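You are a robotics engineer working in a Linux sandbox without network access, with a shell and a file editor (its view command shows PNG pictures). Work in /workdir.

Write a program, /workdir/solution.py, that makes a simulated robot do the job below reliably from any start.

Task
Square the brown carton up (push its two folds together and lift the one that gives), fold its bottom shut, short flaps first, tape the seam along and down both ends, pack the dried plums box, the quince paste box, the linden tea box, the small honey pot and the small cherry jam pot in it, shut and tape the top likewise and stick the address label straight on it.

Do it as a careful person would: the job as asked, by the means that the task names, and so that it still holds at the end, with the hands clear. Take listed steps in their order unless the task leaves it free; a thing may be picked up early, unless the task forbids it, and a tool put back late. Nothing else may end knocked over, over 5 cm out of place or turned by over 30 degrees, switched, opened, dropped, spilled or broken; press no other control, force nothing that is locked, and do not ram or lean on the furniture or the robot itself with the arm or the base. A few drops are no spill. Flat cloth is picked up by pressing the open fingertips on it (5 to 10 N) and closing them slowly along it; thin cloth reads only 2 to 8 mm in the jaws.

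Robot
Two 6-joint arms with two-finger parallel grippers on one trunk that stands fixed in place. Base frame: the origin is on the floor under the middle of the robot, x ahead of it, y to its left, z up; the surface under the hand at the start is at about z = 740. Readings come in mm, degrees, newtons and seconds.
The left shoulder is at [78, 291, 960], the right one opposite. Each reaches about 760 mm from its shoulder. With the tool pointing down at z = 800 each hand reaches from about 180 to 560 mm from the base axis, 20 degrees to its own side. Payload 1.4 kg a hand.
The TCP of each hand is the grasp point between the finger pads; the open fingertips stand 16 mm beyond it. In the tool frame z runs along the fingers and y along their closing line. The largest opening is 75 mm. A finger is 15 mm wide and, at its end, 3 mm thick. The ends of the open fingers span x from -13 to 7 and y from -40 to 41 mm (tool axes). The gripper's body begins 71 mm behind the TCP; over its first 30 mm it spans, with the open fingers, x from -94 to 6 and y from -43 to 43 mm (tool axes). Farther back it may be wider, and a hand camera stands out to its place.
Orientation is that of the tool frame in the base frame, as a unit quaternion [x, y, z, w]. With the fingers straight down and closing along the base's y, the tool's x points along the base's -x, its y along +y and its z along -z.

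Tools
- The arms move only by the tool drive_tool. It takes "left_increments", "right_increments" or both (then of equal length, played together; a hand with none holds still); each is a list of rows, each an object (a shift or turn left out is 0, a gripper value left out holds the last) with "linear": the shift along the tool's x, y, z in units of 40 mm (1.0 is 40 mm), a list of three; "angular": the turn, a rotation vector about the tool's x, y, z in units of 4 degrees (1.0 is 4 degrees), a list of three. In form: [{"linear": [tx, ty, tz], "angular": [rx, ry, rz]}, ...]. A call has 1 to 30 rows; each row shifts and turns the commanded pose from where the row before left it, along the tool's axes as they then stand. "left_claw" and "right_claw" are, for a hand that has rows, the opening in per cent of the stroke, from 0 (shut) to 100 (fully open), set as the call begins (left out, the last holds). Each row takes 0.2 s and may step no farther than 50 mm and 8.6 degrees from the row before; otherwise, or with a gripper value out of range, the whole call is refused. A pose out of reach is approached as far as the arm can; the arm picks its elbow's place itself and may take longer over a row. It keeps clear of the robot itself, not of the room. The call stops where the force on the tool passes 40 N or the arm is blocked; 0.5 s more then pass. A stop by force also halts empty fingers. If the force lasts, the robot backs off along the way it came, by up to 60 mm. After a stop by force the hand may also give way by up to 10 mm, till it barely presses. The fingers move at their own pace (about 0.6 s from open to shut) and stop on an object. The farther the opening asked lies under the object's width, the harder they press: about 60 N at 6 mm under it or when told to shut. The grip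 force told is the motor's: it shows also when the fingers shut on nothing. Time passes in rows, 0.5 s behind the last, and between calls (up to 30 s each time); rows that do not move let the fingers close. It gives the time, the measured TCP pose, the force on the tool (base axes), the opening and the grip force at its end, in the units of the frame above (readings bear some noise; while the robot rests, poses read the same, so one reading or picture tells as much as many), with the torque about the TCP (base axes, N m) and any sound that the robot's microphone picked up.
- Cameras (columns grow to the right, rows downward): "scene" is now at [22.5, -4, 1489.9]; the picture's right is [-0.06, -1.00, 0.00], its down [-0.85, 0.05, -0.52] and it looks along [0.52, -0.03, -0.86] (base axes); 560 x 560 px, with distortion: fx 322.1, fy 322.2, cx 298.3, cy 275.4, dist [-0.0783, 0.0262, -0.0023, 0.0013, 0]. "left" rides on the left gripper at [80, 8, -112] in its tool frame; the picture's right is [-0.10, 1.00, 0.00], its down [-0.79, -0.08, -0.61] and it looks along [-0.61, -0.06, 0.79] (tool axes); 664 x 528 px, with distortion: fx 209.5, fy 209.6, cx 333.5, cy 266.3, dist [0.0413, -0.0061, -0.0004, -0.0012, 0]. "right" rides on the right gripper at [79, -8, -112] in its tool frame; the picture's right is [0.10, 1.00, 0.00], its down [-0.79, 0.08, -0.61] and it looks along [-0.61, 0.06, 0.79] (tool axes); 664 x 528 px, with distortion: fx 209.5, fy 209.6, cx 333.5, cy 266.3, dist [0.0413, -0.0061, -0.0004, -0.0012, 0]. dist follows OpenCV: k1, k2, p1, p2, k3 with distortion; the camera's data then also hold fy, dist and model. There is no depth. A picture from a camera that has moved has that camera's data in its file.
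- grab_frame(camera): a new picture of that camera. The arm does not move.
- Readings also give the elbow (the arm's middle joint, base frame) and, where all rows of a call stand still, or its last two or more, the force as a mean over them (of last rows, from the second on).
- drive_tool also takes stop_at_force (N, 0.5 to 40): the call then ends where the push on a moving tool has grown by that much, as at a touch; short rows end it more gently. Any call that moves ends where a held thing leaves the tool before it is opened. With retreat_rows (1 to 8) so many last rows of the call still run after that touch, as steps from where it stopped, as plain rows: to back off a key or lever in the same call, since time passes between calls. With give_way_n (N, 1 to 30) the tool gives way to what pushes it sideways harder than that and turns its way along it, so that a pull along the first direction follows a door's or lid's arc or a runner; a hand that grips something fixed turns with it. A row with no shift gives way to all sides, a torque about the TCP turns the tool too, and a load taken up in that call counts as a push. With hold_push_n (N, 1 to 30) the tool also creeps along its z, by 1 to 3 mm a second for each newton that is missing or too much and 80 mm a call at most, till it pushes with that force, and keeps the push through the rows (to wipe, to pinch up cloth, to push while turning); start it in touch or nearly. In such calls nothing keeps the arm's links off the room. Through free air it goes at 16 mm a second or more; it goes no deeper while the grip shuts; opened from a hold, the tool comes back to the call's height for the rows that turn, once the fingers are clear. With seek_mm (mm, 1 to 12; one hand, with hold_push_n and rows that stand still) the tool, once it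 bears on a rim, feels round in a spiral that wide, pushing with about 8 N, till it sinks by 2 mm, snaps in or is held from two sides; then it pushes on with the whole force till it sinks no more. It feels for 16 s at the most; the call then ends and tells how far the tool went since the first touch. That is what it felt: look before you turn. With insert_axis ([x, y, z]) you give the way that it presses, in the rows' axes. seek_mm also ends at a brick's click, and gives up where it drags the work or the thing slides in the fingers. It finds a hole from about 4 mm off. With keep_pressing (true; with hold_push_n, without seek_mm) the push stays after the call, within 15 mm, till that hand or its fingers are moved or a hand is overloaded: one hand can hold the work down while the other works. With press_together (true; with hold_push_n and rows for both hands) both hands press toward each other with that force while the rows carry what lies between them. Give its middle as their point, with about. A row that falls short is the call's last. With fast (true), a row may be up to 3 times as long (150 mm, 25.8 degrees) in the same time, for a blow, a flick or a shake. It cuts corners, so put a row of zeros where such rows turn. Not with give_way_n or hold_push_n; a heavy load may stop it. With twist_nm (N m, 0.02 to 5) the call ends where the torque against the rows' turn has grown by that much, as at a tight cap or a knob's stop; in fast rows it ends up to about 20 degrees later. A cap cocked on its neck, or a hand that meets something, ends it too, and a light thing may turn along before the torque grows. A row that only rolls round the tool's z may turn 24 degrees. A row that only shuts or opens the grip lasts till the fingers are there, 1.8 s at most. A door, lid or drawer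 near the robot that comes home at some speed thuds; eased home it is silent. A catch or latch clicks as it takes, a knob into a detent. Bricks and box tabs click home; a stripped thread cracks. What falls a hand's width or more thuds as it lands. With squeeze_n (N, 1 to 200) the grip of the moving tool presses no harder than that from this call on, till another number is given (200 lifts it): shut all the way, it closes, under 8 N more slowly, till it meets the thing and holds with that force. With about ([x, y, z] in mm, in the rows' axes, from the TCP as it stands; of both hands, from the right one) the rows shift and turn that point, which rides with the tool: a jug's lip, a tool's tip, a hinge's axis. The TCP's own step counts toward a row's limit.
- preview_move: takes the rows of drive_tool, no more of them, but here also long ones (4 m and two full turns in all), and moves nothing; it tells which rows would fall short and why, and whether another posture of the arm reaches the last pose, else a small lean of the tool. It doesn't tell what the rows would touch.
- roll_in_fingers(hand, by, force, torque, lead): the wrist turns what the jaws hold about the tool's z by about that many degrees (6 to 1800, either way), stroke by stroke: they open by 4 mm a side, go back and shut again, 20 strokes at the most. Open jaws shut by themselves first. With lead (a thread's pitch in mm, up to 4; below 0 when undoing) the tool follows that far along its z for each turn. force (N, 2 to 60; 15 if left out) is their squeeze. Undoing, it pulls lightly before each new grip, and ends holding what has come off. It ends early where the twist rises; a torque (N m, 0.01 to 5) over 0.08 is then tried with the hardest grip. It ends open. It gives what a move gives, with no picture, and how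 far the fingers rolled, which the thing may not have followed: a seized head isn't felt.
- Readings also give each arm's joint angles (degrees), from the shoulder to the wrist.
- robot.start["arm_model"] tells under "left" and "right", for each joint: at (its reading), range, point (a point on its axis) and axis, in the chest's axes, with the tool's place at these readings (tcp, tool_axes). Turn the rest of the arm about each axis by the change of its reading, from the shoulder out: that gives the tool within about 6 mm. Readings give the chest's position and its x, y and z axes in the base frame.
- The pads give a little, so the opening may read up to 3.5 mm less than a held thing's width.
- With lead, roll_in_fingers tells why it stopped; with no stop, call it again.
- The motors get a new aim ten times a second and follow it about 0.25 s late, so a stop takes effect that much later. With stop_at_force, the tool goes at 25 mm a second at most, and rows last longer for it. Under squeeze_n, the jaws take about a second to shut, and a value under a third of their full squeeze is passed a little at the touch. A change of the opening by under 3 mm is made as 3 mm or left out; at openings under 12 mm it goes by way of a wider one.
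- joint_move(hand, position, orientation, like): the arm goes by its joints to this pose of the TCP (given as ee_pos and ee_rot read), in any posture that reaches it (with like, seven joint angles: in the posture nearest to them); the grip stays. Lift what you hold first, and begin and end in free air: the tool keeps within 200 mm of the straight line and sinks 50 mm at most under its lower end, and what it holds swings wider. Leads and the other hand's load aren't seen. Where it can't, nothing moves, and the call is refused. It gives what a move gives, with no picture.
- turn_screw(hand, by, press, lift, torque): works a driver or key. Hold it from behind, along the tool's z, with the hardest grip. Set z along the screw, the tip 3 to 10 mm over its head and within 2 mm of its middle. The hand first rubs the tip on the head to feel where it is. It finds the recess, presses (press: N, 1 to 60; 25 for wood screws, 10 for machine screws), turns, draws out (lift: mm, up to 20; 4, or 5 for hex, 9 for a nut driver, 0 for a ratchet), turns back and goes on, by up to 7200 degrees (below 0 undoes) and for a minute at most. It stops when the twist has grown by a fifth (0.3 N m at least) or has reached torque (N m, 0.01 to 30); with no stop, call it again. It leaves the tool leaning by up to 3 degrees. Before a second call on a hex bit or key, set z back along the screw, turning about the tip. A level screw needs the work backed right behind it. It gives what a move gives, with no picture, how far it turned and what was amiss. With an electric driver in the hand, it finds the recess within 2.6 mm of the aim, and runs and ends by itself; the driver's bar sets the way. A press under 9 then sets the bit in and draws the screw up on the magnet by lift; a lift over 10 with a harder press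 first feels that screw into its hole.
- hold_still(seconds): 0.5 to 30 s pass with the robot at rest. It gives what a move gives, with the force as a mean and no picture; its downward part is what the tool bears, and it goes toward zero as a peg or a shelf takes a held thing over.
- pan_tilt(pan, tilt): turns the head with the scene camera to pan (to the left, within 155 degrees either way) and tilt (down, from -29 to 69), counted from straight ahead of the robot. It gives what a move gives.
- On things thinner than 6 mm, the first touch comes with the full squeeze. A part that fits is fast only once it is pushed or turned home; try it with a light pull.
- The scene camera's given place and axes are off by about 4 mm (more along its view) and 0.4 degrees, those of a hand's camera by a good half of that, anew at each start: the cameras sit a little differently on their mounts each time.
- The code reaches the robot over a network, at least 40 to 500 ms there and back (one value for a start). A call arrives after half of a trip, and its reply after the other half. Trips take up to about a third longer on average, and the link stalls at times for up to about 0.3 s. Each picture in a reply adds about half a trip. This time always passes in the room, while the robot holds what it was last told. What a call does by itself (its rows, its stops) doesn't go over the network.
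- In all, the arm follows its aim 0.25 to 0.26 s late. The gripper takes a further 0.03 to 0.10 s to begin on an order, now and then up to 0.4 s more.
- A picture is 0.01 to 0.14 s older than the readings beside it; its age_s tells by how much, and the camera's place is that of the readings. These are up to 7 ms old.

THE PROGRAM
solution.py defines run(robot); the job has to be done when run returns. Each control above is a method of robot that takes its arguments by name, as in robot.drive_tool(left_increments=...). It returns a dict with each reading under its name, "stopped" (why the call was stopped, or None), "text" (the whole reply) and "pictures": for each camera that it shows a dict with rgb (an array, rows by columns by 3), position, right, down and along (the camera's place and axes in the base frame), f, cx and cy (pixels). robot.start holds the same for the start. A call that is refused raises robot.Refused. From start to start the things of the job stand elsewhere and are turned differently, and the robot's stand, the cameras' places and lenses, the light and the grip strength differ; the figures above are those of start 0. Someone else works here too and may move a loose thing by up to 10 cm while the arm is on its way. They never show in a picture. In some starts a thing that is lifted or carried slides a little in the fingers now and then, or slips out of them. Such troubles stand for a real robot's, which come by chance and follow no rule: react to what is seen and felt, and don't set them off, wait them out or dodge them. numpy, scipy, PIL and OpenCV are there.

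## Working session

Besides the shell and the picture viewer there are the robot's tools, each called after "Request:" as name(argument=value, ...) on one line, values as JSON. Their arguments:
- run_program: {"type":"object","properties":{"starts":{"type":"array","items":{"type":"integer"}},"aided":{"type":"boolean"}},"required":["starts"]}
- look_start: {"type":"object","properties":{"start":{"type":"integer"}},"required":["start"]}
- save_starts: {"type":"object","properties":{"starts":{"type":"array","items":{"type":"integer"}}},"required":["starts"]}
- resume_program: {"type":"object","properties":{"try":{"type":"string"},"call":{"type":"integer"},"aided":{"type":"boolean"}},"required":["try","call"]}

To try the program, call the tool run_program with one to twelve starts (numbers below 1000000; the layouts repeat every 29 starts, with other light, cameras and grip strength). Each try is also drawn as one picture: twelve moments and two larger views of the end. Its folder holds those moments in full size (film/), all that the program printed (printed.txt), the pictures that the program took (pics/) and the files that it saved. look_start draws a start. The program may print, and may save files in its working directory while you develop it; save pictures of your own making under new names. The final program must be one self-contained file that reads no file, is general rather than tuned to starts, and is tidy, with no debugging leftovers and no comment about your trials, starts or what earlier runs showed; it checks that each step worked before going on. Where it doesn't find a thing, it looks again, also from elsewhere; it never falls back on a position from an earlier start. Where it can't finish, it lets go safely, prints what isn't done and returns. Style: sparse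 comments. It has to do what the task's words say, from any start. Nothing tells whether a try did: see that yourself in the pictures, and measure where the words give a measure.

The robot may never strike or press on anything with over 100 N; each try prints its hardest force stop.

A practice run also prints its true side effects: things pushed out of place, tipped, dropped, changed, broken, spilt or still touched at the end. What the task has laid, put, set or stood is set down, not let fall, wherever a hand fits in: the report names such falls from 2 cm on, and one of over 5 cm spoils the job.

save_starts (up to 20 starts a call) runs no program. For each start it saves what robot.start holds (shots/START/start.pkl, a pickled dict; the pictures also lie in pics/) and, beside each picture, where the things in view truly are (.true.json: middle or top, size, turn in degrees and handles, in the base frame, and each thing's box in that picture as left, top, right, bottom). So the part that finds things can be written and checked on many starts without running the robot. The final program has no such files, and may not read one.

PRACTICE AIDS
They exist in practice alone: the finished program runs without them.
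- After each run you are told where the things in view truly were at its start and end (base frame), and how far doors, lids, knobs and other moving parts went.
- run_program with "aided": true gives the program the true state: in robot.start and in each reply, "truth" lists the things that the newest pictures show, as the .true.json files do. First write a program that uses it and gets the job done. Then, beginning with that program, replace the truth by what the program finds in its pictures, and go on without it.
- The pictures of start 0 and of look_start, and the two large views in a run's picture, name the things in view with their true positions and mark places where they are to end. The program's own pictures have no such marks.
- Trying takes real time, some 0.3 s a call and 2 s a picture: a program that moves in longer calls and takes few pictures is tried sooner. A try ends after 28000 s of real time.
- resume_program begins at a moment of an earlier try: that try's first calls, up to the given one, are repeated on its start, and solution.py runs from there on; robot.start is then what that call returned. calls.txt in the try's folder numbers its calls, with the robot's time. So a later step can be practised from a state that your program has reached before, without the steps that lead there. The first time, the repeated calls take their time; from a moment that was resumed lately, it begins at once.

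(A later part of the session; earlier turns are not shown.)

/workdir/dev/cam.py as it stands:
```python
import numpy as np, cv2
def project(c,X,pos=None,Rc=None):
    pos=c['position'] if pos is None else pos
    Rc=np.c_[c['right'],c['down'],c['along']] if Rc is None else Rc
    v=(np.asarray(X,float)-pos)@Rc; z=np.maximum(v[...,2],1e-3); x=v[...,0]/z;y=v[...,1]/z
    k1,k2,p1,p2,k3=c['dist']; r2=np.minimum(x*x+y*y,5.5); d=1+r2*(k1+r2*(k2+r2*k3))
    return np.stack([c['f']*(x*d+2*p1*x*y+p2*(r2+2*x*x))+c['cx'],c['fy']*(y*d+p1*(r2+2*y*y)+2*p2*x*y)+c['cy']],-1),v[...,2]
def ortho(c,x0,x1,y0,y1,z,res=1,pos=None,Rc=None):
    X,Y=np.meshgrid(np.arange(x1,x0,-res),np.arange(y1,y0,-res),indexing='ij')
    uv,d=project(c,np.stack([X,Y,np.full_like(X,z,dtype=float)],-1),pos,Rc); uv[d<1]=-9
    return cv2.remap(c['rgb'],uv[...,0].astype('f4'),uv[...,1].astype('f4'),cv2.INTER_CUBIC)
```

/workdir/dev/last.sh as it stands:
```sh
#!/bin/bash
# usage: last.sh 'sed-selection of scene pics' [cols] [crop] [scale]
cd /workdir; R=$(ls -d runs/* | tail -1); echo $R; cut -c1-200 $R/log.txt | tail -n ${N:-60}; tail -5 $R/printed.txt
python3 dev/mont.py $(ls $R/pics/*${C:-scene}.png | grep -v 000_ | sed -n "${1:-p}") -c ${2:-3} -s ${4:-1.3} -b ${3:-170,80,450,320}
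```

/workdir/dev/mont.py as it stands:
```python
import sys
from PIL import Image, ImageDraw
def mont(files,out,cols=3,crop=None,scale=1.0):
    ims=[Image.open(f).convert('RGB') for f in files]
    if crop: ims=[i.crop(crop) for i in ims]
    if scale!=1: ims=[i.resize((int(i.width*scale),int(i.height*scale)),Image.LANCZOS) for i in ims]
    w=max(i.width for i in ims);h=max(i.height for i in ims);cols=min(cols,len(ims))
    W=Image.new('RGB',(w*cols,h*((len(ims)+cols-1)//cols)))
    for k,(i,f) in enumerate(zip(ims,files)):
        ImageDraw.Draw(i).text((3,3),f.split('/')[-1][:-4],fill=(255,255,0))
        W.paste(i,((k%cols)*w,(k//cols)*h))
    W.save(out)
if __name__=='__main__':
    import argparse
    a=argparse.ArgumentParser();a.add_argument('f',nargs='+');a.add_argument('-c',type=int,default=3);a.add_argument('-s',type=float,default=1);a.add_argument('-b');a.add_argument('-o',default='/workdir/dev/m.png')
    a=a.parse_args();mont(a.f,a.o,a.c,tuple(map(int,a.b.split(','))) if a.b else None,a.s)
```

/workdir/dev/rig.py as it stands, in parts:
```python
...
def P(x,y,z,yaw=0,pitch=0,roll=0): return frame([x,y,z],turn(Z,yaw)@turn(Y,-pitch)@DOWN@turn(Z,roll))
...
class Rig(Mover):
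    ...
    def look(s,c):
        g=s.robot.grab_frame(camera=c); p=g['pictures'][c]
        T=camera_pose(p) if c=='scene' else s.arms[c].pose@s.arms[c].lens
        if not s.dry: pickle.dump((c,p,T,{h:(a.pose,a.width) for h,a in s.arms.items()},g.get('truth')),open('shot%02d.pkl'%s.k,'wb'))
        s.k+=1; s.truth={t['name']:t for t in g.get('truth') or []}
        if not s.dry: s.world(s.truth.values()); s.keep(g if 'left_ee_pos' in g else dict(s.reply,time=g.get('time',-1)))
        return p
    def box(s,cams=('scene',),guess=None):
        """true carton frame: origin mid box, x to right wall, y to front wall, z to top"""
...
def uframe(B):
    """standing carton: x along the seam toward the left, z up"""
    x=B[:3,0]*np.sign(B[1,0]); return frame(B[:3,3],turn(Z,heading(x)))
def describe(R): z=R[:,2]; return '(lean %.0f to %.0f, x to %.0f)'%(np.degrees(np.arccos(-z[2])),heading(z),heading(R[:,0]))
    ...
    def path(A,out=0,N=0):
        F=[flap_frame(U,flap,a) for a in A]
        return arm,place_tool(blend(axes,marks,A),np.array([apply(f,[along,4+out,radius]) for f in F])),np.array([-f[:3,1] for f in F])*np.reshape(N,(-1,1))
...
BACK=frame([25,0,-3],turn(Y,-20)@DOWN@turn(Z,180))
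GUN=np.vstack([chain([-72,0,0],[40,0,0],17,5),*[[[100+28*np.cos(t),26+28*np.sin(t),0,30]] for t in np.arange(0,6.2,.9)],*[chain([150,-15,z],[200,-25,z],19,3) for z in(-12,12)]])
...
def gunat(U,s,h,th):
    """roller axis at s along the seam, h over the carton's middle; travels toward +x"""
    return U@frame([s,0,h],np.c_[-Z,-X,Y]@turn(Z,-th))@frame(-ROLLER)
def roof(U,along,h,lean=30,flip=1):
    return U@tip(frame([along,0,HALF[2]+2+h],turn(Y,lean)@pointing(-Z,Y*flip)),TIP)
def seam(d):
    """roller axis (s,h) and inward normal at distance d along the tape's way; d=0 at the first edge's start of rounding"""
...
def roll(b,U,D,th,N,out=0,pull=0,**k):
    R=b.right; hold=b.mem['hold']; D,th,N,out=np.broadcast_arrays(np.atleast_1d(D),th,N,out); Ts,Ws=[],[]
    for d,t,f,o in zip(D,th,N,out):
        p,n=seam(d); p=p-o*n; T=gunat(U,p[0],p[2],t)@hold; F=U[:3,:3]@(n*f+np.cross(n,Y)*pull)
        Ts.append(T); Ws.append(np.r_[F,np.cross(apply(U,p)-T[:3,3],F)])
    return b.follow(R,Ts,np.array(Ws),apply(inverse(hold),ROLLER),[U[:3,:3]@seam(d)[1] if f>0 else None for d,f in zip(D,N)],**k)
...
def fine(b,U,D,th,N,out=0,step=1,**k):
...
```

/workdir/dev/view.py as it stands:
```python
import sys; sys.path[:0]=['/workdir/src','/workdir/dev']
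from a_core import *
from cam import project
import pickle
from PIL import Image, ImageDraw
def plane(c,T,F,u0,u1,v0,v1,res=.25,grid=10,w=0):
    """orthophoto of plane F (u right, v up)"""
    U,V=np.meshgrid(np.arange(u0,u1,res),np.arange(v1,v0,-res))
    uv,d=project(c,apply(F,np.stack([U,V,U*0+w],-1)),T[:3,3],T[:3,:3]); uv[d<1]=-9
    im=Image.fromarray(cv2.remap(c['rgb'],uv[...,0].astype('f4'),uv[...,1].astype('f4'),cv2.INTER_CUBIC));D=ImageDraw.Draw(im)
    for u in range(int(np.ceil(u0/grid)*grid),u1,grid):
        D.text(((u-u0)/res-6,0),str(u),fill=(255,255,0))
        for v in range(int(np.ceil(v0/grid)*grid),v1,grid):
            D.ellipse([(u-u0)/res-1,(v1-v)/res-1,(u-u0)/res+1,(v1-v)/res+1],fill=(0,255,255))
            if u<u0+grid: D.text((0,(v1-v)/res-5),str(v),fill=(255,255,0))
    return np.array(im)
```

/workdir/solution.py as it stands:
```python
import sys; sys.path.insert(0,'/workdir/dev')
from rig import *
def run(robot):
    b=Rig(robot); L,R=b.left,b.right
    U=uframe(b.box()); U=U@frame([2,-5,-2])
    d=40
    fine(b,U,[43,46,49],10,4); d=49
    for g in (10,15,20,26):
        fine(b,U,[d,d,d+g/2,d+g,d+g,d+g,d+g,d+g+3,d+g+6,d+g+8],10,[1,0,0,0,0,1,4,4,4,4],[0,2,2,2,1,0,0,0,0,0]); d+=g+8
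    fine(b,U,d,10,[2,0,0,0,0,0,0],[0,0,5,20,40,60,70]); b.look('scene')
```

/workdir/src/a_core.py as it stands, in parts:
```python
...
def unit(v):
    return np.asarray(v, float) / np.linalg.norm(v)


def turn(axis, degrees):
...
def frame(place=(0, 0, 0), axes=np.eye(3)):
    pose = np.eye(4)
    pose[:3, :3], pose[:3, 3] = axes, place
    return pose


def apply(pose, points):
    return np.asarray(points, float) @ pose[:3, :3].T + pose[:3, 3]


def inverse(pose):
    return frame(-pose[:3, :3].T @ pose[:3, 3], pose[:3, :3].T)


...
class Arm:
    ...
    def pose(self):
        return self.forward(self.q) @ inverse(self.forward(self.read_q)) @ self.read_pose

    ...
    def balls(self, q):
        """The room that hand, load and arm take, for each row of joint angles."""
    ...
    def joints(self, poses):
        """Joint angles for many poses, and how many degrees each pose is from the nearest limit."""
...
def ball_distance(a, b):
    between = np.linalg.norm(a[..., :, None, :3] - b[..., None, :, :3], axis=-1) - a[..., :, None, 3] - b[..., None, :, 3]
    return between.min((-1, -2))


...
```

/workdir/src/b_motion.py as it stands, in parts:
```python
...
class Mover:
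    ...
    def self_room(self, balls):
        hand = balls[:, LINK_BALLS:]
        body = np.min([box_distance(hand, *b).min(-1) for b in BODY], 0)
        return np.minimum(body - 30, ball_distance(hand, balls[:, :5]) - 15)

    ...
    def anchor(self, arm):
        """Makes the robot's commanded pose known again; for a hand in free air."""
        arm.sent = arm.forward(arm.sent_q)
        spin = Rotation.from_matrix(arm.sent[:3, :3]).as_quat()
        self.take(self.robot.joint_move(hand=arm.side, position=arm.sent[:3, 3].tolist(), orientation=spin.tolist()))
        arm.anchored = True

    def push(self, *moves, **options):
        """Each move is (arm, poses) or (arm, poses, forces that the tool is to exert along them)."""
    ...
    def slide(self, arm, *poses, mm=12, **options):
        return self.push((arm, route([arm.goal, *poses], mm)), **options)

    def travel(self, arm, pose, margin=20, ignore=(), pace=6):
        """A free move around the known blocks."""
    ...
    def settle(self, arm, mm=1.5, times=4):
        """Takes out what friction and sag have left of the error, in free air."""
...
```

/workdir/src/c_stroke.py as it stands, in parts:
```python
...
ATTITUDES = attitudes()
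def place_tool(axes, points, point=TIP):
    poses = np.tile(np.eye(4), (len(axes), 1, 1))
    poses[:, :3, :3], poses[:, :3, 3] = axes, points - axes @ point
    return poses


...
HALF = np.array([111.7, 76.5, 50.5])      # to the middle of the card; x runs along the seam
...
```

```bash
cd /workdir; bash dev/last.sh '2p' 3 290,130,400,230 5 | grep -v BOX
```

```text
runs/053_start12
resumed /workdir/runs/052_start12/state.pkl
43/4.0:(-92,63.9)*SNAP, RIP 46/4.0:(-90,64.2) 49/4.0:(-82,64.1)
49/1.0:(-82,64.9) 49/0.0:(-80,65.9) 54/0.0:(-76,66.3) 59/0.0:(-71,67.4) 59/0.0:(-73,66.4) 59/1.0:(-74,64.7) 59/4.0:(-74,63.9) 62/4.0:(-73,63.9) 65/4.0:(-71,64.0) 67/4.0:(-68,63.8)
67/1.0:(-67,64.7) 67/0.0:(-61,65.3) 74/0.0:(-52,65.6) 82/0.0:(-48,67.6) 82/0.0:(-50,67.0) 82/1.0:(-50,64.7) 82/4.0:(-50,63.9) 85/4.0:(-49,63.8) 88/4.0:(-48,63.8) 90/4.0:(-45,64.0)
90/1.0:(-44,64.8) 90/0.0:(-40,65.1) 100/0.0:(-28,66.1) 110/0.0:(-21,66.2) 110/0.0:(-23,65.0) 110/1.0:(-23,64.6) 110/4.0:(-23,63.8) 113/4.0:(-23,63.6)*RIP 116/4.0:(-18,64.1) 118/4.0:(-17,64.0)
118/1.0:(-16,64.8) 118/0.0:(-12,65.2) 131/0.0:(7,66.3) 144/0.0:(15,67.2) 144/0.0:(11,67.6) 144/1.0:(10,64.8) 144/4.0:(10,63.9) 147/4.0:(11,63.8)*RIP 150/4.0:(16,63.7)*RIP 152/4.0:(18,64.0)
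WARN line 10 arms 27
WARN line 10 arms 26
WARN line 10 arms 25
WARN line 10 arms 27
152/2.0:(19,64.5) 152/0.0:(20,65.3) 152/0.0:(22,65.7) 152/0.0:(21,88.0) 152/0.0:(21,104.3) 152/0.0:(21,123.3) 152/0.0:(22,131.9)
```

View /workdir/dev/m.png

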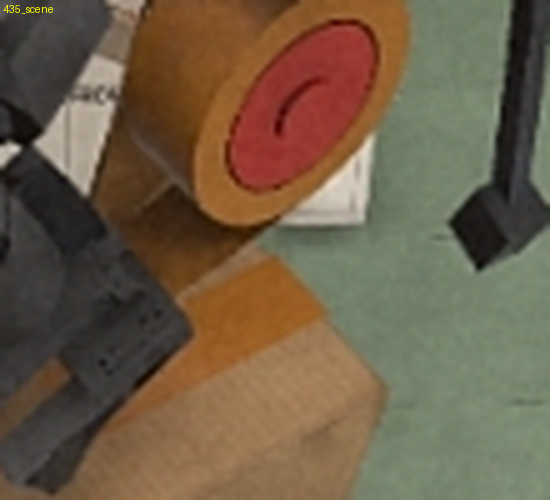

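```bash
cd /workdir
cat > /tmp/s1.py <<'E'
import sys,pickle,os; sys.path[:0]=['/workdir/src','/workdir/dev']; os.chdir('/tmp')
from rig import *
class M: start=pickle.load(open('/workdir/shots/12/start.pkl','rb'))
b=Rig(M()); L,R=b.left,b.right; L.width=0; R.width=22
R.load=np.c_[apply(inverse(BACK),GUN[:,:3]),GUN[:,3]]
q=12*np.pi/2; E=2*q+2*113.5
def gp(U,d,th): p,n=seam(d); return gunat(U,p[0],p[2],th)@BACK
A=ATTITUDES[-ATTITUDES[:,2,2]>np.cos(np.radians(50))][::2]
for z in(866,794):
  for x,y,h in [(439,-62,120),(439,-110,120),(460,-60,135),(480,-40,150),(480,-80,150),(500,-20,165),(420,-120,105),(400,-160,95),(460,-120,135)]:
    U=frame([x,y,z],turn(Z,h))
    Q,room=R.joints(np.array([gp(U,-50,10),gp(U,20,10),gp(U,120,-10),gp(U,E-30,-45),gp(U,E,-62),gp(U,E+45,-62)]))
    B=R.balls(Q); sr=b.self_room(B)
    best=[]
    for s in range(-90,101,30):
      for yy in(-55,0,55):
        T=place_tool(A,apply(U,[s,yy,52.5])); ql,rl=L.joints(T); g=rl>5
        if not g.any(): continue
        bl=L.balls(ql[g]); c=np.min([ball_distance(bl,B[k][None]) for k in(3,4,5)],0); c=np.minimum(c,b.self_room(bl)+40)
        k=c.argmax(); best.append((round(c[k]),s,yy,describe(T[g][k][:3,:3])))
    print(z,(x,y,h),'reach',room.round(),'self',sr.min().round(),sorted(best)[-2:])
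E
python3 /tmp/s1.py
```

```text
866 (439, -62, 120) reach [53. 55. 67. 31. 20. 20.] self 49.0 [(-8, 60, -55, '(lean 48 to -90, x to -90)'), (-4, 90, -55, '(lean 48 to -90, x to -90)')]
866 (439, -110, 120) reach [46. 48. 63. 33. 21. 21.] self 49.0 [(-7, 30, -55, '(lean 48 to -90, x to -131)'), (7, 90, -55, '(lean 48 to -110, x to -81)')]
866 (460, -60, 135) reach [40. 41. 71. 46. 32. 32.] self 33.0 [(26, 90, -55, '(lean 48 to -90, x to 131)'), (29, 60, -55, '(lean 48 to -90, x to -90)')]
866 (480, -40, 150) reach [ 18. -10.  54.  51.  42.  37.] self -1.0 [(65, -30, -55, '(lean 48 to -90, x to -90)'), (66, 0, -55, '(lean 48 to -90, x to -90)')]
866 (480, -80, 150) reach [ 14. -10.  48.  44.  34.  28.] self -1.0 [(71, -30, -55, '(lean 48 to -90, x to 90)'), (74, 0, -55, '(lean 48 to -90, x to 159)')]
866 (500, -20, 165) reach [-10. -10.  39.  43.  27.  20.] self 12.0 [(113, -90, -55, '(lean 48 to -70, x to -99)'), (125, -60, -55, '(lean 48 to -90, x to -90)')]
866 (420, -120, 105) reach [48. 60. 60. 21. 12. 12.] self 67.0 [(-35, 90, 0, '(lean 48 to -90, x to -131)'), (-30, 90, -55, '(lean 48 to -70, x to -153)')]
866 (400, -160, 95) reach [39. 52. 57. 16.  8.  8.] self 80.0 [(-36, 90, -55, '(lean 48 to -70, x to -131)'), (-30, -60, 0, '(lean 48 to -10, x to 41)')]
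866 (460, -120, 135) reach [34. 35. 62. 49. 33. 33.] self 15.0 [(36, 30, -55, '(lean 48 to -110, x to -81)'), (39, 60, -55, '(lean 48 to -110, x to -81)')]
794 (439, -62, 120) reach [53. 55. 52. 31. 20. 20.] self 8.0 [(-5, 60, -55, '(lean 48 to -90, x to -90)'), (0, 90, -55, '(lean 48 to -90, x to -90)')]
794 (439, -110, 120) reach [46. 48. 47. 33. 21. 21.] self 8.0 [(13, 60, -55, '(lean 48 to -110, x to -81)'), (25, 90, -55, '(lean 48 to -110, x to -81)')]
794 (460, -60, 135) reach [40. 41. 57. 46. 32. 32.] self 2.0 [(29, 30, -55, '(lean 48 to -90, x to -90)'), (34, 60, -55, '(lean 48 to -90, x to -90)')]
794 (480, -40, 150) reach [31. 29. 54. 39. 35. 23.] self -10.0 [(66, -30, -55, '(lean 48 to -90, x to -90)'), (71, 0, -55, '(lean 48 to -90, x to -90)')]
794 (480, -80, 150) reach [28. 27. 48. 31. 26. 19.] self -10.0 [(75, -30, -55, '(lean 48 to -90, x to 131)'), (87, 0, -55, '(lean 48 to -110, x to -81)')]
794 (500, -20, 165) reach [-10. -10.  39.  30.  18.  12.] self -11.0 [(113, -90, -55, '(lean 48 to -70, x to -99)'), (125, -60, -55, '(lean 48 to -90, x to -90)')]
794 (420, -120, 105) reach [36. 45. 45. 21. 12. 12.] self 21.0 [(-26, 90, 0, '(lean 12 to -54, x to 30)'), (-24, 90, 55, '(lean 24 to -110, x to 27)')]
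794 (400, -160, 95) reach [25. 36. 41. 16.  8.  8.] self 45.0 [(-26, -60, 55, '(lean 48 to -10, x to 66)'), (-22, -30, 55, '(lean 48 to 10, x to -5)')]
794 (460, -120, 135) reach [34. 35. 53. 39. 33. 30.] self 2.0 [(39, 60, -55, '(lean 48 to -110, x to -81)'), (42, 30, -55, '(lean 48 to -110, x to -81)')]
```

```bash
cd /workdir; cat >> dev/rig.py <<'E'
Q=12*np.pi/2; END=2*Q+2*(HALF[0]+1.8)
def corner(b,U,d0,d1,th0,th1,N=4,step=3):
    """release at d0, round the edge in the air, press again at d1"""
    fine(b,U,[d0]*2,th0,[1.5,0],[0,1.5],step=2)
    D=np.linspace(d0,d1,10)[1:]; fine(b,U,D,np.linspace(th0,th1,10)[1:],0,[3,4,4,4,4,4,4,3,2],step=3)
    fine(b,U,[d1]*3,th1,[0,1.5,N],[.5,0,0],step=1)
E
cat > solution.py <<'E'
import sys; sys.path.insert(0,'/workdir/dev')
from rig import *
def run(robot):
    b=Rig(robot); L,R=b.left,b.right
    R.weight=4.5; R.middle=apply(inverse(BACK),[76,14,5]); R.lead=np.zeros(6); b.anchor(R)
    U=uframe(b.box()); U=U@frame([2,-5,-2])
    roll(b,U,-55,10,0,np.linspace(24,10,4)); b.settle(R)
    fine(b,U,-55,10,0,np.linspace(8,1,6),step=3); fine(b,U,-55,10,np.linspace(1,4,3),step=3)
    fine(b,U,np.linspace(-52,-10,15),10,4,step=3)
    corner(b,U,-10,Q+9,10,10)
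    fine(b,U,np.arange(Q+13,135,4),10,6,step=3); b.box()
    b.push((L,[L.goal]*4,np.outer([12,8,4,0],-Z))); b.slide(L,frame([0,0,40])@L.goal); b.box()
    b.travel(L,P(330,330,1050,20,10),ignore=['carton']); b.box()
    D=np.arange(138,END-Q-9,4); fine(b,U,D,10,6,step=3); b.box()
    fine(b,U,D[-1],10,[2,0,0,0,0,0],[0,0,5,20,40,60],step=3); b.box()
E
python3 dev/dry.py 44 230
```

```text
dry ok
```

Request:
resume_program(try="044_start12", call=230, aided=true)

```text
start 12: the program ran to its end; ended at 503 s after 94 calls; force stops 0; side effects: sk tape gun is still touched; picture: runs/054_start12/film.png
truly, at the start (base frame, mm): brown carton middle [440.0, 25.0, 742.0], turned -90.0 degrees; dried plums box middle [327.0, 244.0, 758.0], turned 77.0 degrees; brown carton inside top [395.0, 25.0, 818.0], turned -90.0 degrees; quince paste box middle [357.0, 420.0, 754.0], turned -6.0 degrees; linden tea box middle [530.0, 435.0, 760.0], turned -176.0 degrees; small honey pot middle [483.0, -488.0, 761.0], turned 83.0 degrees; small cherry jam pot middle [563.0, -473.0, 761.0], turned 130.0 degrees; address label middle [550.0, 240.0, 815.0], turned -90.0 degrees; red tape gun middle [456.0, -341.0, 769.0], turned 2.0 degrees; brown carton left bottom flap middle [355.0, 60.0, 748.0], turned to 0.0 degrees (shut 90.0, open 0.0); brown carton front bottom flap middle [351.0, 25.0, 742.0], turned to 0.0 degrees (shut 90.0, open 0.0); brown carton left wall middle [440.0, 60.0, 748.0], turned to 2.0 degrees (shut 90.0, open 0.0); brown carton right bottom flap middle [355.0, -160.0, 744.0], turned to -0.0 degrees (shut 90.0, open 0.0); brown carton left top flap middle [525.0, 60.0, 748.0], turned to 0.0 degrees (shut 90.0, open 0.0);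 brown carton back bottom flap middle [351.0, -125.0, 751.0], turned to 0.0 degrees (shut 90.0, open 0.0); label feeder middle [576.0, 240.0, 777.0], turned -90.0 degrees
truly, at the end (base frame, mm): brown carton middle [374.0, -101.0, 866.0], turned -60.0 degrees; dried plums box middle [327.0, 244.0, 758.0], turned 77.0 degrees; brown carton inside top [441.0, -63.0, 911.0], turned -60.0 degrees; quince paste box middle [357.0, 420.0, 754.0], turned -6.0 degrees; linden tea box middle [530.0, 435.0, 760.0], turned -176.0 degrees; small honey pot middle [483.0, -488.0, 761.0], turned 83.0 degrees; small cherry jam pot middle [563.0, -473.0, 761.0], turned 130.0 degrees; address label middle [550.0, 240.0, 815.0], turned -90.0 degrees; red tape gun middle [416.0, -36.0, 1121.0], turned 132.0 degrees; brown carton left bottom flap middle [404.0, 1.0, 913.0], turned to 90.0 degrees (shut 90.0, open 0.0); brown carton front bottom flap middle [407.0, -82.0, 917.0], turned to 90.2 degrees (shut 90.0, open 0.0); brown carton back bottom flap middle [474.0, -43.0, 917.0], turned to 90.3 degrees (shut 90.0, open 0.0); brown carton right bottom flap middle [478.0, -126.0, 913.0], turned to 90.0 degrees (shut 90.0, open 0.0); brown carton left wall middle [384.0, 34.0, 866.0], turned to 89.9 degrees (shut 90.0, open 0.0); brown carton back wall middle [507.0, -24.0, 866.0], turned to 90.1 degrees (shut 90.0, open 0.0); brown carton right wall middle [497.0, -159.0, 866.0], turned to 89.9 degrees (shut 90.0, open 0.0)
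truly, parts that move: brown carton left bottom flap turns from 90 (shut) to 0 (open) degrees: 0 at the start, 0 to 90 on the way, 90 at the end; brown carton front bottom flap turns from 90 (shut) to 0 (open) degrees: 0 at the start, 0 to 90.3 on the way, 90.2 at the end; brown carton left wall turns from 90 (shut) to 0 (open) degrees: 2 at the start, 2 to 89.9 on the way, 89.9 at the end; brown carton right bottom flap turns from 90 (shut) to 0 (open) degrees: -0 at the start, -0 to 90 on the way, 90 at the end; brown carton left top flap turns from 90 (shut) to 0 (open) degrees: 0 at the start, 0 to 1.3 on the way, 1.2 at the end; brown carton back bottom flap turns from 90 (shut) to 0 (open) degrees: 0 at the start, 0 to 90.3 on the way, 90.3 at the end; brown carton back wall turns from 90 (shut) to 0 (open) degrees: 90.1 at the start, 90.1 to 90.1 on the way, 90.1 at the end; brown carton front top flap turns from 90 (shut) to 0 (open) degrees: 0.7 at the start, 0.4 to 0.7 on the way, 0.4 at the end
```

```bash
cd /workdir; bash dev/last.sh '3p;4p;6p' 3 230,130,400,280 2.6
```

```text
runs/054_start12
resumed /workdir/runs/046_start12/state.pkl
#0 t=419 BOX a=89.9 [440.3 -62.4 866.2] x [ 50. -86.  -0.] z [  -0.    0. -100.] res 0.5 bb=90 fb=90 lb=90 rb=90
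-55/0.0:(-133,-3.9) -55/0.0:(-130,1.3)
-55/4.0:(-124,-2.6)
-46/4.0:(-124,3.3)*RIP -37/4.0:(-124,14.2) -28/4.0:(-124,22.7)*RIP -19/4.0:(-124,31.9) -10/4.0:(-125,42.5)*RIP
-10/0.0:(-129,46.6)
3/0.0:(-127,58.3) 15/0.0:(-115,65.9) 28/0.0:(-105,67.7)
28/0.0:(-104,65.5) 28/1.5:(-104,65.0) 28/4.0:(-105,64.2)
40/6.0:(-98,63.6)*RIP 52/6.0:(-83,63.6)*RIP 64/6.0:(-70,63.7)*RIP 76/6.0:(-57,63.4)*RIP 88/6.0:(-45,63.5) 100/6.0:(-32,63.7)*RIP 112/6.0:(-20,63.5)*RIP 124/6.0:(-8,63.6) 132/6.0:(-1,63.7)*RIP
#1 t=470 BOX a=89.9 [440.3 -62.4 866.2] x [ 50. -86.  -0.] z [  -0.    0. -100.] res 0.5 bb=90 fb=90 lb=90 rb=90
#2 t=476 BOX a=89.9 [440.4 -62.4 866.1] x [ 50. -86.  -0.] z [  -0.    0. -100.] res 0.5 bb=90 fb=90 lb=90 rb=90
#3 t=482 BOX a=89.9 [440.5 -62.4 866.1] x [ 50. -86.  -0.] z [  -0.    0. -100.] res 0.5 bb=90 fb=90 lb=90 rb=90
146/6.0:(15,63.7)*RIP 158/6.0:(27,63.8) 170/6.0:(38,63.9)*RIP 182/6.0:(50,63.9) 194/6.0:(62,63.9)*RIP 206/6.0:(74,63.9)*RIP 218/6.0:(85,64.1) 230/6.0:(100,64.1)*RIP 234/6.0:(101,64.2)
#4 t=498 BOX a=89.9 [440.4 -62.4 866.1] x [ 50. -86.  -0.] z [  -0.    0. -100.] res 0.5 bb=90 fb=90 lb=90 rb=90
234/0.0:(106,65.9) 234/0.0:(107,136.5)
#5 t=503 BOX a=89.9 [440.5 -62.4 866.1] x [ 50. -86.  -0.] z [  -0.    0. -100.] res 0.5 bb=90 fb=90 lb=90 rb=90
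```

View /workdir/dev/m.png

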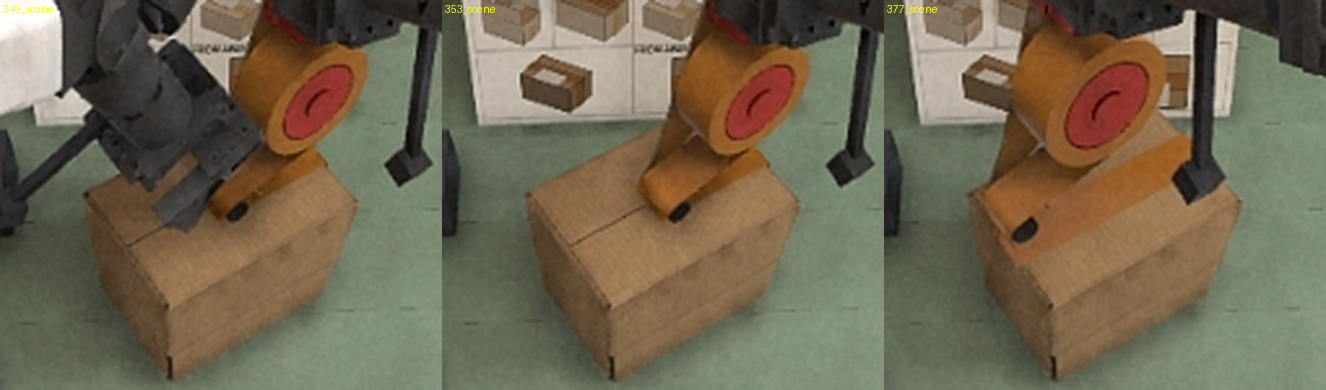

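```bash
cd /workdir
cat > /tmp/s1.py <<'E'
import sys,pickle,os; sys.path[:0]=['/workdir/src','/workdir/dev']; os.chdir('/tmp')
from rig import *
class M: start=pickle.load(open('/workdir/shots/12/start.pkl','rb'))
b=Rig(M()); L,R=b.left,b.right; R.width=22
R.load=np.c_[apply(inverse(BACK),GUN[:,:3]),GUN[:,3]]
def gp(U,d,th): p,n=seam(d); return gunat(U,p[0],p[2],th)@BACK
A=ATTITUDES[(-ATTITUDES[:,2,2]>np.cos(np.radians(62)))&(ATTITUDES[:,1,2]<0)][::2]
for z in(866,794):
 for h in(132,138,144):
  for x,y in [(440,-60),(440,-120),(470,-30),(470,-80),(470,-130)]:
    U=frame([x,y,z],turn(Z,h)); L.width=0
    Q_,room=R.joints(np.array([gp(U,-50,5),gp(U,20,5),gp(U,110,5),gp(U,END-30,-50),gp(U,END,-68),gp(U,END+45,-68)]))
    B=R.balls(Q_); sr=b.self_room(B)
    best=[]
    for s in (-60,0,60):
        T=place_tool(A,apply(U,[s,-52,52.5])); ql,rl=L.joints(T); g=rl>8
        if not g.any(): continue
        bl=L.balls(ql[g]); c=np.min([ball_distance(bl,B[k][None]) for k in(3,4,5)],0); c=np.minimum(c,b.self_room(bl)+40)
        c=np.where(bl[:,:,2].T.__sub__(bl[:,:,3].T).min(0)>z+48,c,-99)
        k=c.argmax(); best.append((round(c[k]),s,describe(T[g][k][:3,:3])))
    L.width=75; r1=[]
    for lean in(20,30,40):
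      for fl in(1,-1):
        ql,rl=L.joints(np.array([roof(U,60,hh,lean,fl) for hh in(0,60)])); bl=L.balls(ql)
        r1.append((round(min(rl.min()*1.5+25,ball_distance(bl[:1],B[:3]).min(),b.self_room(bl).min()+40)),lean,fl))
    print(z,(x,y,h),'reach',room.round(),'self',sr.round(),max(best),max(r1))
E
python3 /tmp/s1.py
```

```text
866 (440, -60, 132) reach [47. 48. 59. 37. 24. 24.] self [237. 247. 229.  54.  34.  22.] (-99, 60, '(lean 12 to -54, x to -179)') (71, 40, -1)
866 (440, -120, 132) reach [39. 40. 50. 39. 25. 25.] self [239. 248. 227.  48.   2.   2.] (-99, 60, '(lean 12 to -54, x to 60)') (71, 40, -1)
866 (470, -30, 132) reach [50. 51. 62. 40. 28. 28.] self [248. 258. 242.  90.  76.  41.] (-99, 60, '(lean 12 to -54, x to -179)') (71, 40, -1)
866 (470, -80, 132) reach [44. 45. 55. 42. 29. 29.] self [248. 258. 238.  80.  45.  41.] (-99, 60, '(lean 12 to -54, x to 60)') (71, 40, -1)
866 (470, -130, 132) reach [38. 39. 48. 44. 30. 30.] self [251. 258. 237.  78.  30.  30.] (-99, 60, '(lean 12 to -54, x to -120)') (71, 40, -1)
866 (440, -60, 138) reach [42. 43. 52. 42. 28. 28.] self [246. 255. 235.  34.  -5.  -5.] (-99, 60, '(lean 12 to -54, x to -179)') (71, 40, -1)
866 (440, -120, 138) reach [35. 36. 43. 44. 28. 28.] self [248. 254. 232.  33. -28. -28.] (-99, 60, '(lean 12 to -54, x to 60)') (71, 40, -1)
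866 (470, -30, 138) reach [45. 46. 55. 45. 32. 32.] self [258. 267. 247.  70.  37.  36.] (-99, 60, '(lean 12 to -54, x to -179)') (71, 40, -1)
866 (470, -80, 138) reach [39. 40. 48. 47. 33. 33.] self [258. 264. 244.  63.  16.  16.] (-99, 60, '(lean 12 to -54, x to 60)') (71, 40, -1)
866 (470, -130, 138) reach [34. 35. 42. 45. 34. 34.] self [260. 261. 242.  63.   1.   1.] (-99, 60, '(lean 12 to -54, x to -120)') (71, 40, -1)
866 (440, -60, 144) reach [37. 38. 46. 47. 32. 32.] self [256. 261. 240.  23. -31. -31.] (-99, 60, '(lean 12 to -54, x to -179)') (71, 40, -1)
866 (440, -120, 144) reach [31. 31. 38. 39. 32. 27.] self [256. 256. 238.  23. -45. -45.] (-99, 60, '(lean 12 to -54, x to 89)') (71, 40, -1)
866 (470, -30, 144) reach [40. 36. 49. 51. 36. 36.] self [268. 270. 253.  53.   6.   6.] (-99, 60, '(lean 12 to -54, x to -179)') (71, 40, -1)
866 (470, -80, 144) reach [35. 35. 42. 47. 37. 35.] self [267. 266. 250.  53. -15. -15.] (-99, 60, '(lean 12 to -54, x to 89)') (71, 40, -1)
866 (470, -130, 144) reach [30. 31. 36. 38. 30. 25.] self [268. 261. 248.  53. -15. -15.] (-99, 60, '(lean 12 to -54, x to -120)') (71, 40, -1)
794 (440, -60, 132) reach [47. 48. 58. 37. 24. 24.] self [224. 231. 212.  54.   1. -24.] (30, 60, '(lean 48 to -90, x to 131)') (71, 40, -1)
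794 (440, -120, 132) reach [39. 40. 50. 39. 25. 25.] self [226. 233. 210.  48.   1. -24.] (35, 60, '(lean 60 to -98, x to 161)') (71, 40, -1)
794 (470, -30, 132) reach [50. 51. 62. 40. 28. 28.] self [236. 243. 225.  81.  24. -19.] (20, 60, '(lean 60 to -82, x to 167)') (71, 40, -1)
794 (470, -80, 132) reach [44. 45. 55. 42. 29. 29.] self [236. 243. 221.  80.  24. -19.] (30, 60, '(lean 48 to -90, x to 159)') (71, 40, -1)
794 (470, -130, 132) reach [38. 39. 48. 41. 30. 24.] self [239. 245. 220.  78.  24. -19.] (35, 60, '(lean 60 to -98, x to 161)') (71, 40, -1)
794 (440, -60, 138) reach [42. 43. 52. 42. 28. 28.] self [234. 241. 218.  34.  -5. -38.] (33, 60, '(lean 48 to -90, x to 131)') (71, 40, -1)
794 (440, -120, 138) reach [35. 36. 43. 33. 28. 20.] self [237. 242. 216.  33. -28. -38.] (55, 0, '(lean 60 to -98, x to 161)') (71, 40, -1)
794 (470, -30, 138) reach [45. 46. 55. 45. 32. 32.] self [247. 253. 231.  70.  16. -22.] (31, 60, '(lean 60 to -82, x to 167)') (71, 40, -1)
794 (470, -80, 138) reach [39. 40. 48. 43. 33. 25.] self [247. 253. 228.  63.  16. -22.] (37, 0, '(lean 60 to -82, x to 167)') (71, 40, -1)
794 (470, -130, 138) reach [34. 35. 42. 33. 29. 17.] self [249. 254. 227.  63.   1. -22.] (46, 0, '(lean 60 to -98, x to 161)') (71, 40, -1)
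794 (440, -60, 144) reach [37. 38. 46. 38. 32. 22.] self [245. 250. 225.  23. -31. -46.] (53, 0, '(lean 60 to -82, x to 167)') (71, 40, -1)
794 (440, -120, 144) reach [31. 31. 38. 26. 26. 13.] self [246. 250. 223.  23. -45. -46.] (76, 0, '(lean 60 to -98, x to 161)') (71, 40, -1)
794 (470, -30, 144) reach [40. 41. 49. 47. 34. 25.] self [258. 263. 238.  53.   5. -32.] (36, 0, '(lean 48 to -70, x to 125)') (71, 40, -1)
794 (470, -80, 144) reach [35. 36. 42. 36. 28. 17.] self [258. 262. 235.  53. -15. -32.] (56, 0, '(lean 60 to -98, x to 176)') (71, 40, -1)
794 (470, -130, 144) reach [30. 31. 36. 26. 24.  9.] self [259. 262. 234.  53. -15. -32.] (76, 0, '(lean 60 to -98, x to 161)') (71, 40, -1)
```

```bash
cd /workdir; cat > /tmp/s1.py <<'E'
import sys,pickle,os; sys.path[:0]=['/workdir/src','/workdir/dev']; os.chdir('/tmp')
from rig import *
class M: start=pickle.load(open('/workdir/shots/12/start.pkl','rb'))
b=Rig(M()); L,R=b.left,b.right; R.width=22; L.width=0
A=ATTITUDES[(-ATTITUDES[:,2,2]>np.cos(np.radians(62)))&(ATTITUDES[:,1,2]<0.1)][::5]
res={}
for h in(110,120,130,140):
 for x,y in itertools.product((420,455,490),(-170,-110,-50,10)):
  for z in(866,794):
   U=frame([x,y,z],turn(Z,h))
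   T=np.concatenate([place_tool(A,apply(U,[s,-52,52.5])) for s in(-50,10,70)]); ql,rl=L.joints(T); g=rl>8
   bl=L.balls(ql[g]); sl=b.self_room(bl)+40; ok=(bl[:,LINK_BALLS:,2]-bl[:,LINK_BALLS:,3]).min(1)>z+48; bl,sl=bl[ok],sl[ok]
   for lam,th in itertools.product((-20,0,20,40),(-52,-66)):
    H=frame([25-(lam<0)*12,0,-3],turn(Y,-lam)@DOWN@turn(Z,180)); R.load=np.c_[apply(inverse(H),GUN[:,:3]),GUN[:,3]]
    def gp(d,th): p,n=seam(d); return gunat(U,p[0],p[2],th)@H
    Q_,room=R.joints(np.array([gp(-45,5),gp(20,5),gp(110,5),gp(END-30,th),gp(END+38,th)]))
    B=R.balls(Q_); sr=b.self_room(B).min(); tb=(B[:,LINK_BALLS:-18,2]-B[:,LINK_BALLS:-18,3]).min()-740
    c=-99
    if room.min()>4 and sr>-25 and len(bl):
        c=np.minimum(np.min([ball_distance(bl,B[k][None]) for k in(3,4)],0),sl).max()
    r=res.setdefault((th,lam,h,x,y),[]); r.append((room.min(),sr,c,tb))
for th in(-52,-66):
  o=[(round(min(min(a[0]*2,a[1]+10,a[2]-25,a[3]) for a in r)),k,np.round(r).astype(int).tolist()) for k,r in res.items() if k[0]==th]
  for l in sorted(o)[::-1][:9]: print(l)
E
time python3 /tmp/s1.py
```

```text
(28, (-52, 20, 140, 455, -110), [[34, 21, 63, 231], [31, 18, 69, 159]])
(22, (-52, 20, 140, 490, -110), [[32, 56, 47, 231], [32, 51, 49, 159]])
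(16, (-52, 40, 130, 420, -170), [[18, 29, 41, 259], [24, 8, 44, 187]])
(16, (-52, 20, 140, 490, -170), [[24, 56, 41, 231], [19, 51, 49, 159]])
(16, (-52, 20, 140, 455, -170), [[27, 21, 41, 231], [17, 18, 69, 159]])
(8, (-52, 20, 140, 455, -50), [[41, 26, 33, 231], [41, 18, 46, 159]])
(8, (-52, 0, 140, 455, -50), [[29, 29, 33, 203], [9, 19, 46, 131]])
(7, (-52, 40, 140, 420, -110), [[12, -3, 63, 259], [27, -3, 69, 187]])
(7, (-52, 20, 130, 420, -170), [[31, 13, 44, 231], [31, -3, 44, 159]])
(5, (-66, 20, 140, 490, -50), [[35, 37, 30, 205], [30, -5, 44, 133]])
(5, (-66, 20, 140, 490, -110), [[32, 19, 44, 205], [21, -5, 57, 133]])
(5, (-66, 20, 140, 490, -170), [[24, 19, 44, 205], [13, -5, 57, 133]])
(5, (-66, 20, 130, 490, -170), [[34, 53, 30, 205], [24, 0, 30, 133]])
(4, (-66, 20, 130, 455, -110), [[27, 31, 29, 205], [27, -6, 42, 133]])
(4, (-66, 20, 130, 455, -170), [[28, 18, 30, 205], [26, -6, 42, 133]])
(0, (-66, 20, 130, 490, -110), [[32, 65, 25, 205], [32, 0, 34, 133]])
(-1, (-66, 20, 130, 490, -50), [[30, 68, 24, 205], [30, 0, 25, 133]])
(-2, (-66, 20, 130, 455, -50), [[26, 43, 23, 205], [26, -6, 29, 133]])
real	0m24.376s
user	0m22.463s
sys	0m2.103s
```

```bash
cd /workdir; tail -3 runs/054_start12/calls.txt; cat >> dev/rig.py <<'E'
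def viewpose(b,a,cam,target,ups=(25,32,18)):
    d=unit(np.array(target,float)-cam); Ts=[]
    for up in ups:
        v=np.array([0,-np.sin(np.radians(up)),np.cos(np.radians(up))]); R0=Rotation.align_vectors([d],[v])[0].as_matrix()
        Ts+=[frame(cam,turn(d,r)@R0)@inverse(a.lens) for r in range(0,360,10)]
    q,r=a.joints(np.array(Ts)); sc=np.minimum(np.minimum(r*1.5,b.room(a,q)+5),25)
    (print if b.dry else log)('view %.0f'%sc.max()); return Ts[sc.argmax()]
E
cat > solution.py <<'E'
import sys; sys.path.insert(0,'/workdir/dev')
from rig import *
def run(robot):
    b=Rig(robot); L,R=b.left,b.right
    U=uframe(b.box())
    V=frame([400,-60,1010],turn(Z,165)); b.travel(R,gunat(V,0,0,-20)@BACK,ignore=['carton']); b.settle(R)
    b.travel(L,viewpose(b,L,apply(V,[15,-135,45]),apply(V,[5,0,30]))); b.settle(L); b.look('left'); b.look('scene')
    pickle.dump(R.pose@inverse(BACK),open('G.pkl','wb'))
E
python3 dev/dry.py 54 $(grep drive runs/054_start12/calls.txt | tail -1 | cut -d' ' -f1)
```

```text
322 501.1 s preview_move
323 502.6 s drive_tool
324 503.0 s grab_frame
view 13
dry ok
```

Request:
resume_program(try="054_start12", call=323, aided=true)

```text
start 12: the program ran to its end; ended at 526 s after 15 calls; force stops 0; side effects: sk tape gun is still touched; picture: runs/055_start12/film.png
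truly, at the start (base frame, mm): brown carton middle [440.0, 25.0, 742.0], turned -90.0 degrees; dried plums box middle [327.0, 244.0, 758.0], turned 77.0 degrees; brown carton inside top [395.0, 25.0, 818.0], turned -90.0 degrees; quince paste box middle [357.0, 420.0, 754.0], turned -6.0 degrees; linden tea box middle [530.0, 435.0, 760.0], turned -176.0 degrees; small honey pot middle [483.0, -488.0, 761.0], turned 83.0 degrees; small cherry jam pot middle [563.0, -473.0, 761.0], turned 130.0 degrees; address label middle [550.0, 240.0, 815.0], turned -90.0 degrees; red tape gun middle [456.0, -341.0, 769.0], turned 2.0 degrees; brown carton left bottom flap middle [355.0, 60.0, 748.0], turned to 0.0 degrees (shut 90.0, open 0.0); brown carton front bottom flap middle [351.0, 25.0, 742.0], turned to 0.0 degrees (shut 90.0, open 0.0); brown carton left wall middle [440.0, 60.0, 748.0], turned to 2.0 degrees (shut 90.0, open 0.0); brown carton right bottom flap middle [355.0, -160.0, 744.0], turned to -0.0 degrees (shut 90.0, open 0.0); brown carton left top flap middle [525.0, 60.0, 748.0], turned to 0.0 degrees (shut 90.0, open 0.0); brown carton back bottom flap middle [351.0, -125.0, 751.0], turned to 0.0 degrees (shut 90.0, open 0.0); label feeder middle [576.0, 240.0, 777.0], turned -90.0 degrees
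truly, at the end (base frame, mm): brown carton middle [374.0, -101.0, 866.0], turned -60.0 degrees; dried plums box middle [327.0, 244.0, 758.0], turned 77.0 degrees; brown carton inside top [441.0, -63.0, 911.0], turned -60.0 degrees; quince paste box middle [357.0, 420.0, 754.0], turned -6.0 degrees; linden tea box middle [530.0, 435.0, 760.0], turned -176.0 degrees; small honey pot middle [483.0, -488.0, 761.0], turned 83.0 degrees; small cherry jam pot middle [563.0, -473.0, 761.0], turned 130.0 degrees; red tape gun middle [392.0, -64.0, 1160.0], turned -20.0 degrees; brown carton left bottom flap middle [404.0, 1.0, 913.0], turned to 90.0 degrees (shut 90.0, open 0.0); brown carton front bottom flap middle [407.0, -82.0, 917.0], turned to 90.2 degrees (shut 90.0, open 0.0); brown carton back bottom flap middle [474.0, -43.0, 917.0], turned to 90.3 degrees (shut 90.0, open 0.0); brown carton left wall middle [384.0, 34.0, 866.0], turned to 89.9 degrees (shut 90.0, open 0.0); brown carton left top flap middle [385.0, 33.0, 782.0], turned to 1.2 degrees (shut 90.0, open 0.0); brown carton front top flap middle [374.0, -101.0, 778.0], turned to 0.4 degrees (shut 90.0, open 0.0); label feeder middle [576.0, 240.0, 777.0], turned -90.0 degrees
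truly, parts that move: brown carton left bottom flap turns from 90 (shut) to 0 (open) degrees: 0 at the start, 0 to 90 on the way, 90 at the end; brown carton front bottom flap turns from 90 (shut) to 0 (open) degrees: 0 at the start, 0 to 90.3 on the way, 90.2 at the end; brown carton left wall turns from 90 (shut) to 0 (open) degrees: 2 at the start, 2 to 89.9 on the way, 89.9 at the end; brown carton right bottom flap turns from 90 (shut) to 0 (open) degrees: -0 at the start, -0 to 90 on the way, 90 at the end; brown carton left top flap turns from 90 (shut) to 0 (open) degrees: 0 at the start, 0 to 1.3 on the way, 1.2 at the end; brown carton back bottom flap turns from 90 (shut) to 0 (open) degrees: 0 at the start, 0 to 90.3 on the way, 90.3 at the end; brown carton back wall turns from 90 (shut) to 0 (open) degrees: 90.1 at the start, 90.1 to 90.1 on the way, 90.1 at the end; brown carton front top flap turns from 90 (shut) to 0 (open) degrees: 0.7 at the start, 0.4 to 0.7 on the way, 0.4 at the end
```

```bash
cd /workdir; R=$(ls -d runs/* | tail -1); cat $R/log.txt; python3 - <<E
import sys; sys.path.insert(0,'dev')
from view import *
c,p,T,_,_=pickle.load(open('$R/shot01.pkl','rb')); G=pickle.load(open('$R/G.pkl','rb'))
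im=plane(p,T,G,100,240,-70,60,res=.2,w=-28)
Image.fromarray(np.hstack([im,cv2.resize(p['rgb'],(817,650))])).save('dev/m.png')
E
```

```text
resumed /workdir/runs/054_start12/state.pkl
#0 t=503 BOX a=89.9 [440.5 -62.4 866.1] x [ 50. -86.  -0.] z [  -0.    0. -100.] res 0.5 bb=90 fb=90 lb=90 rb=90
   TEXT heard: snap
view 13
```

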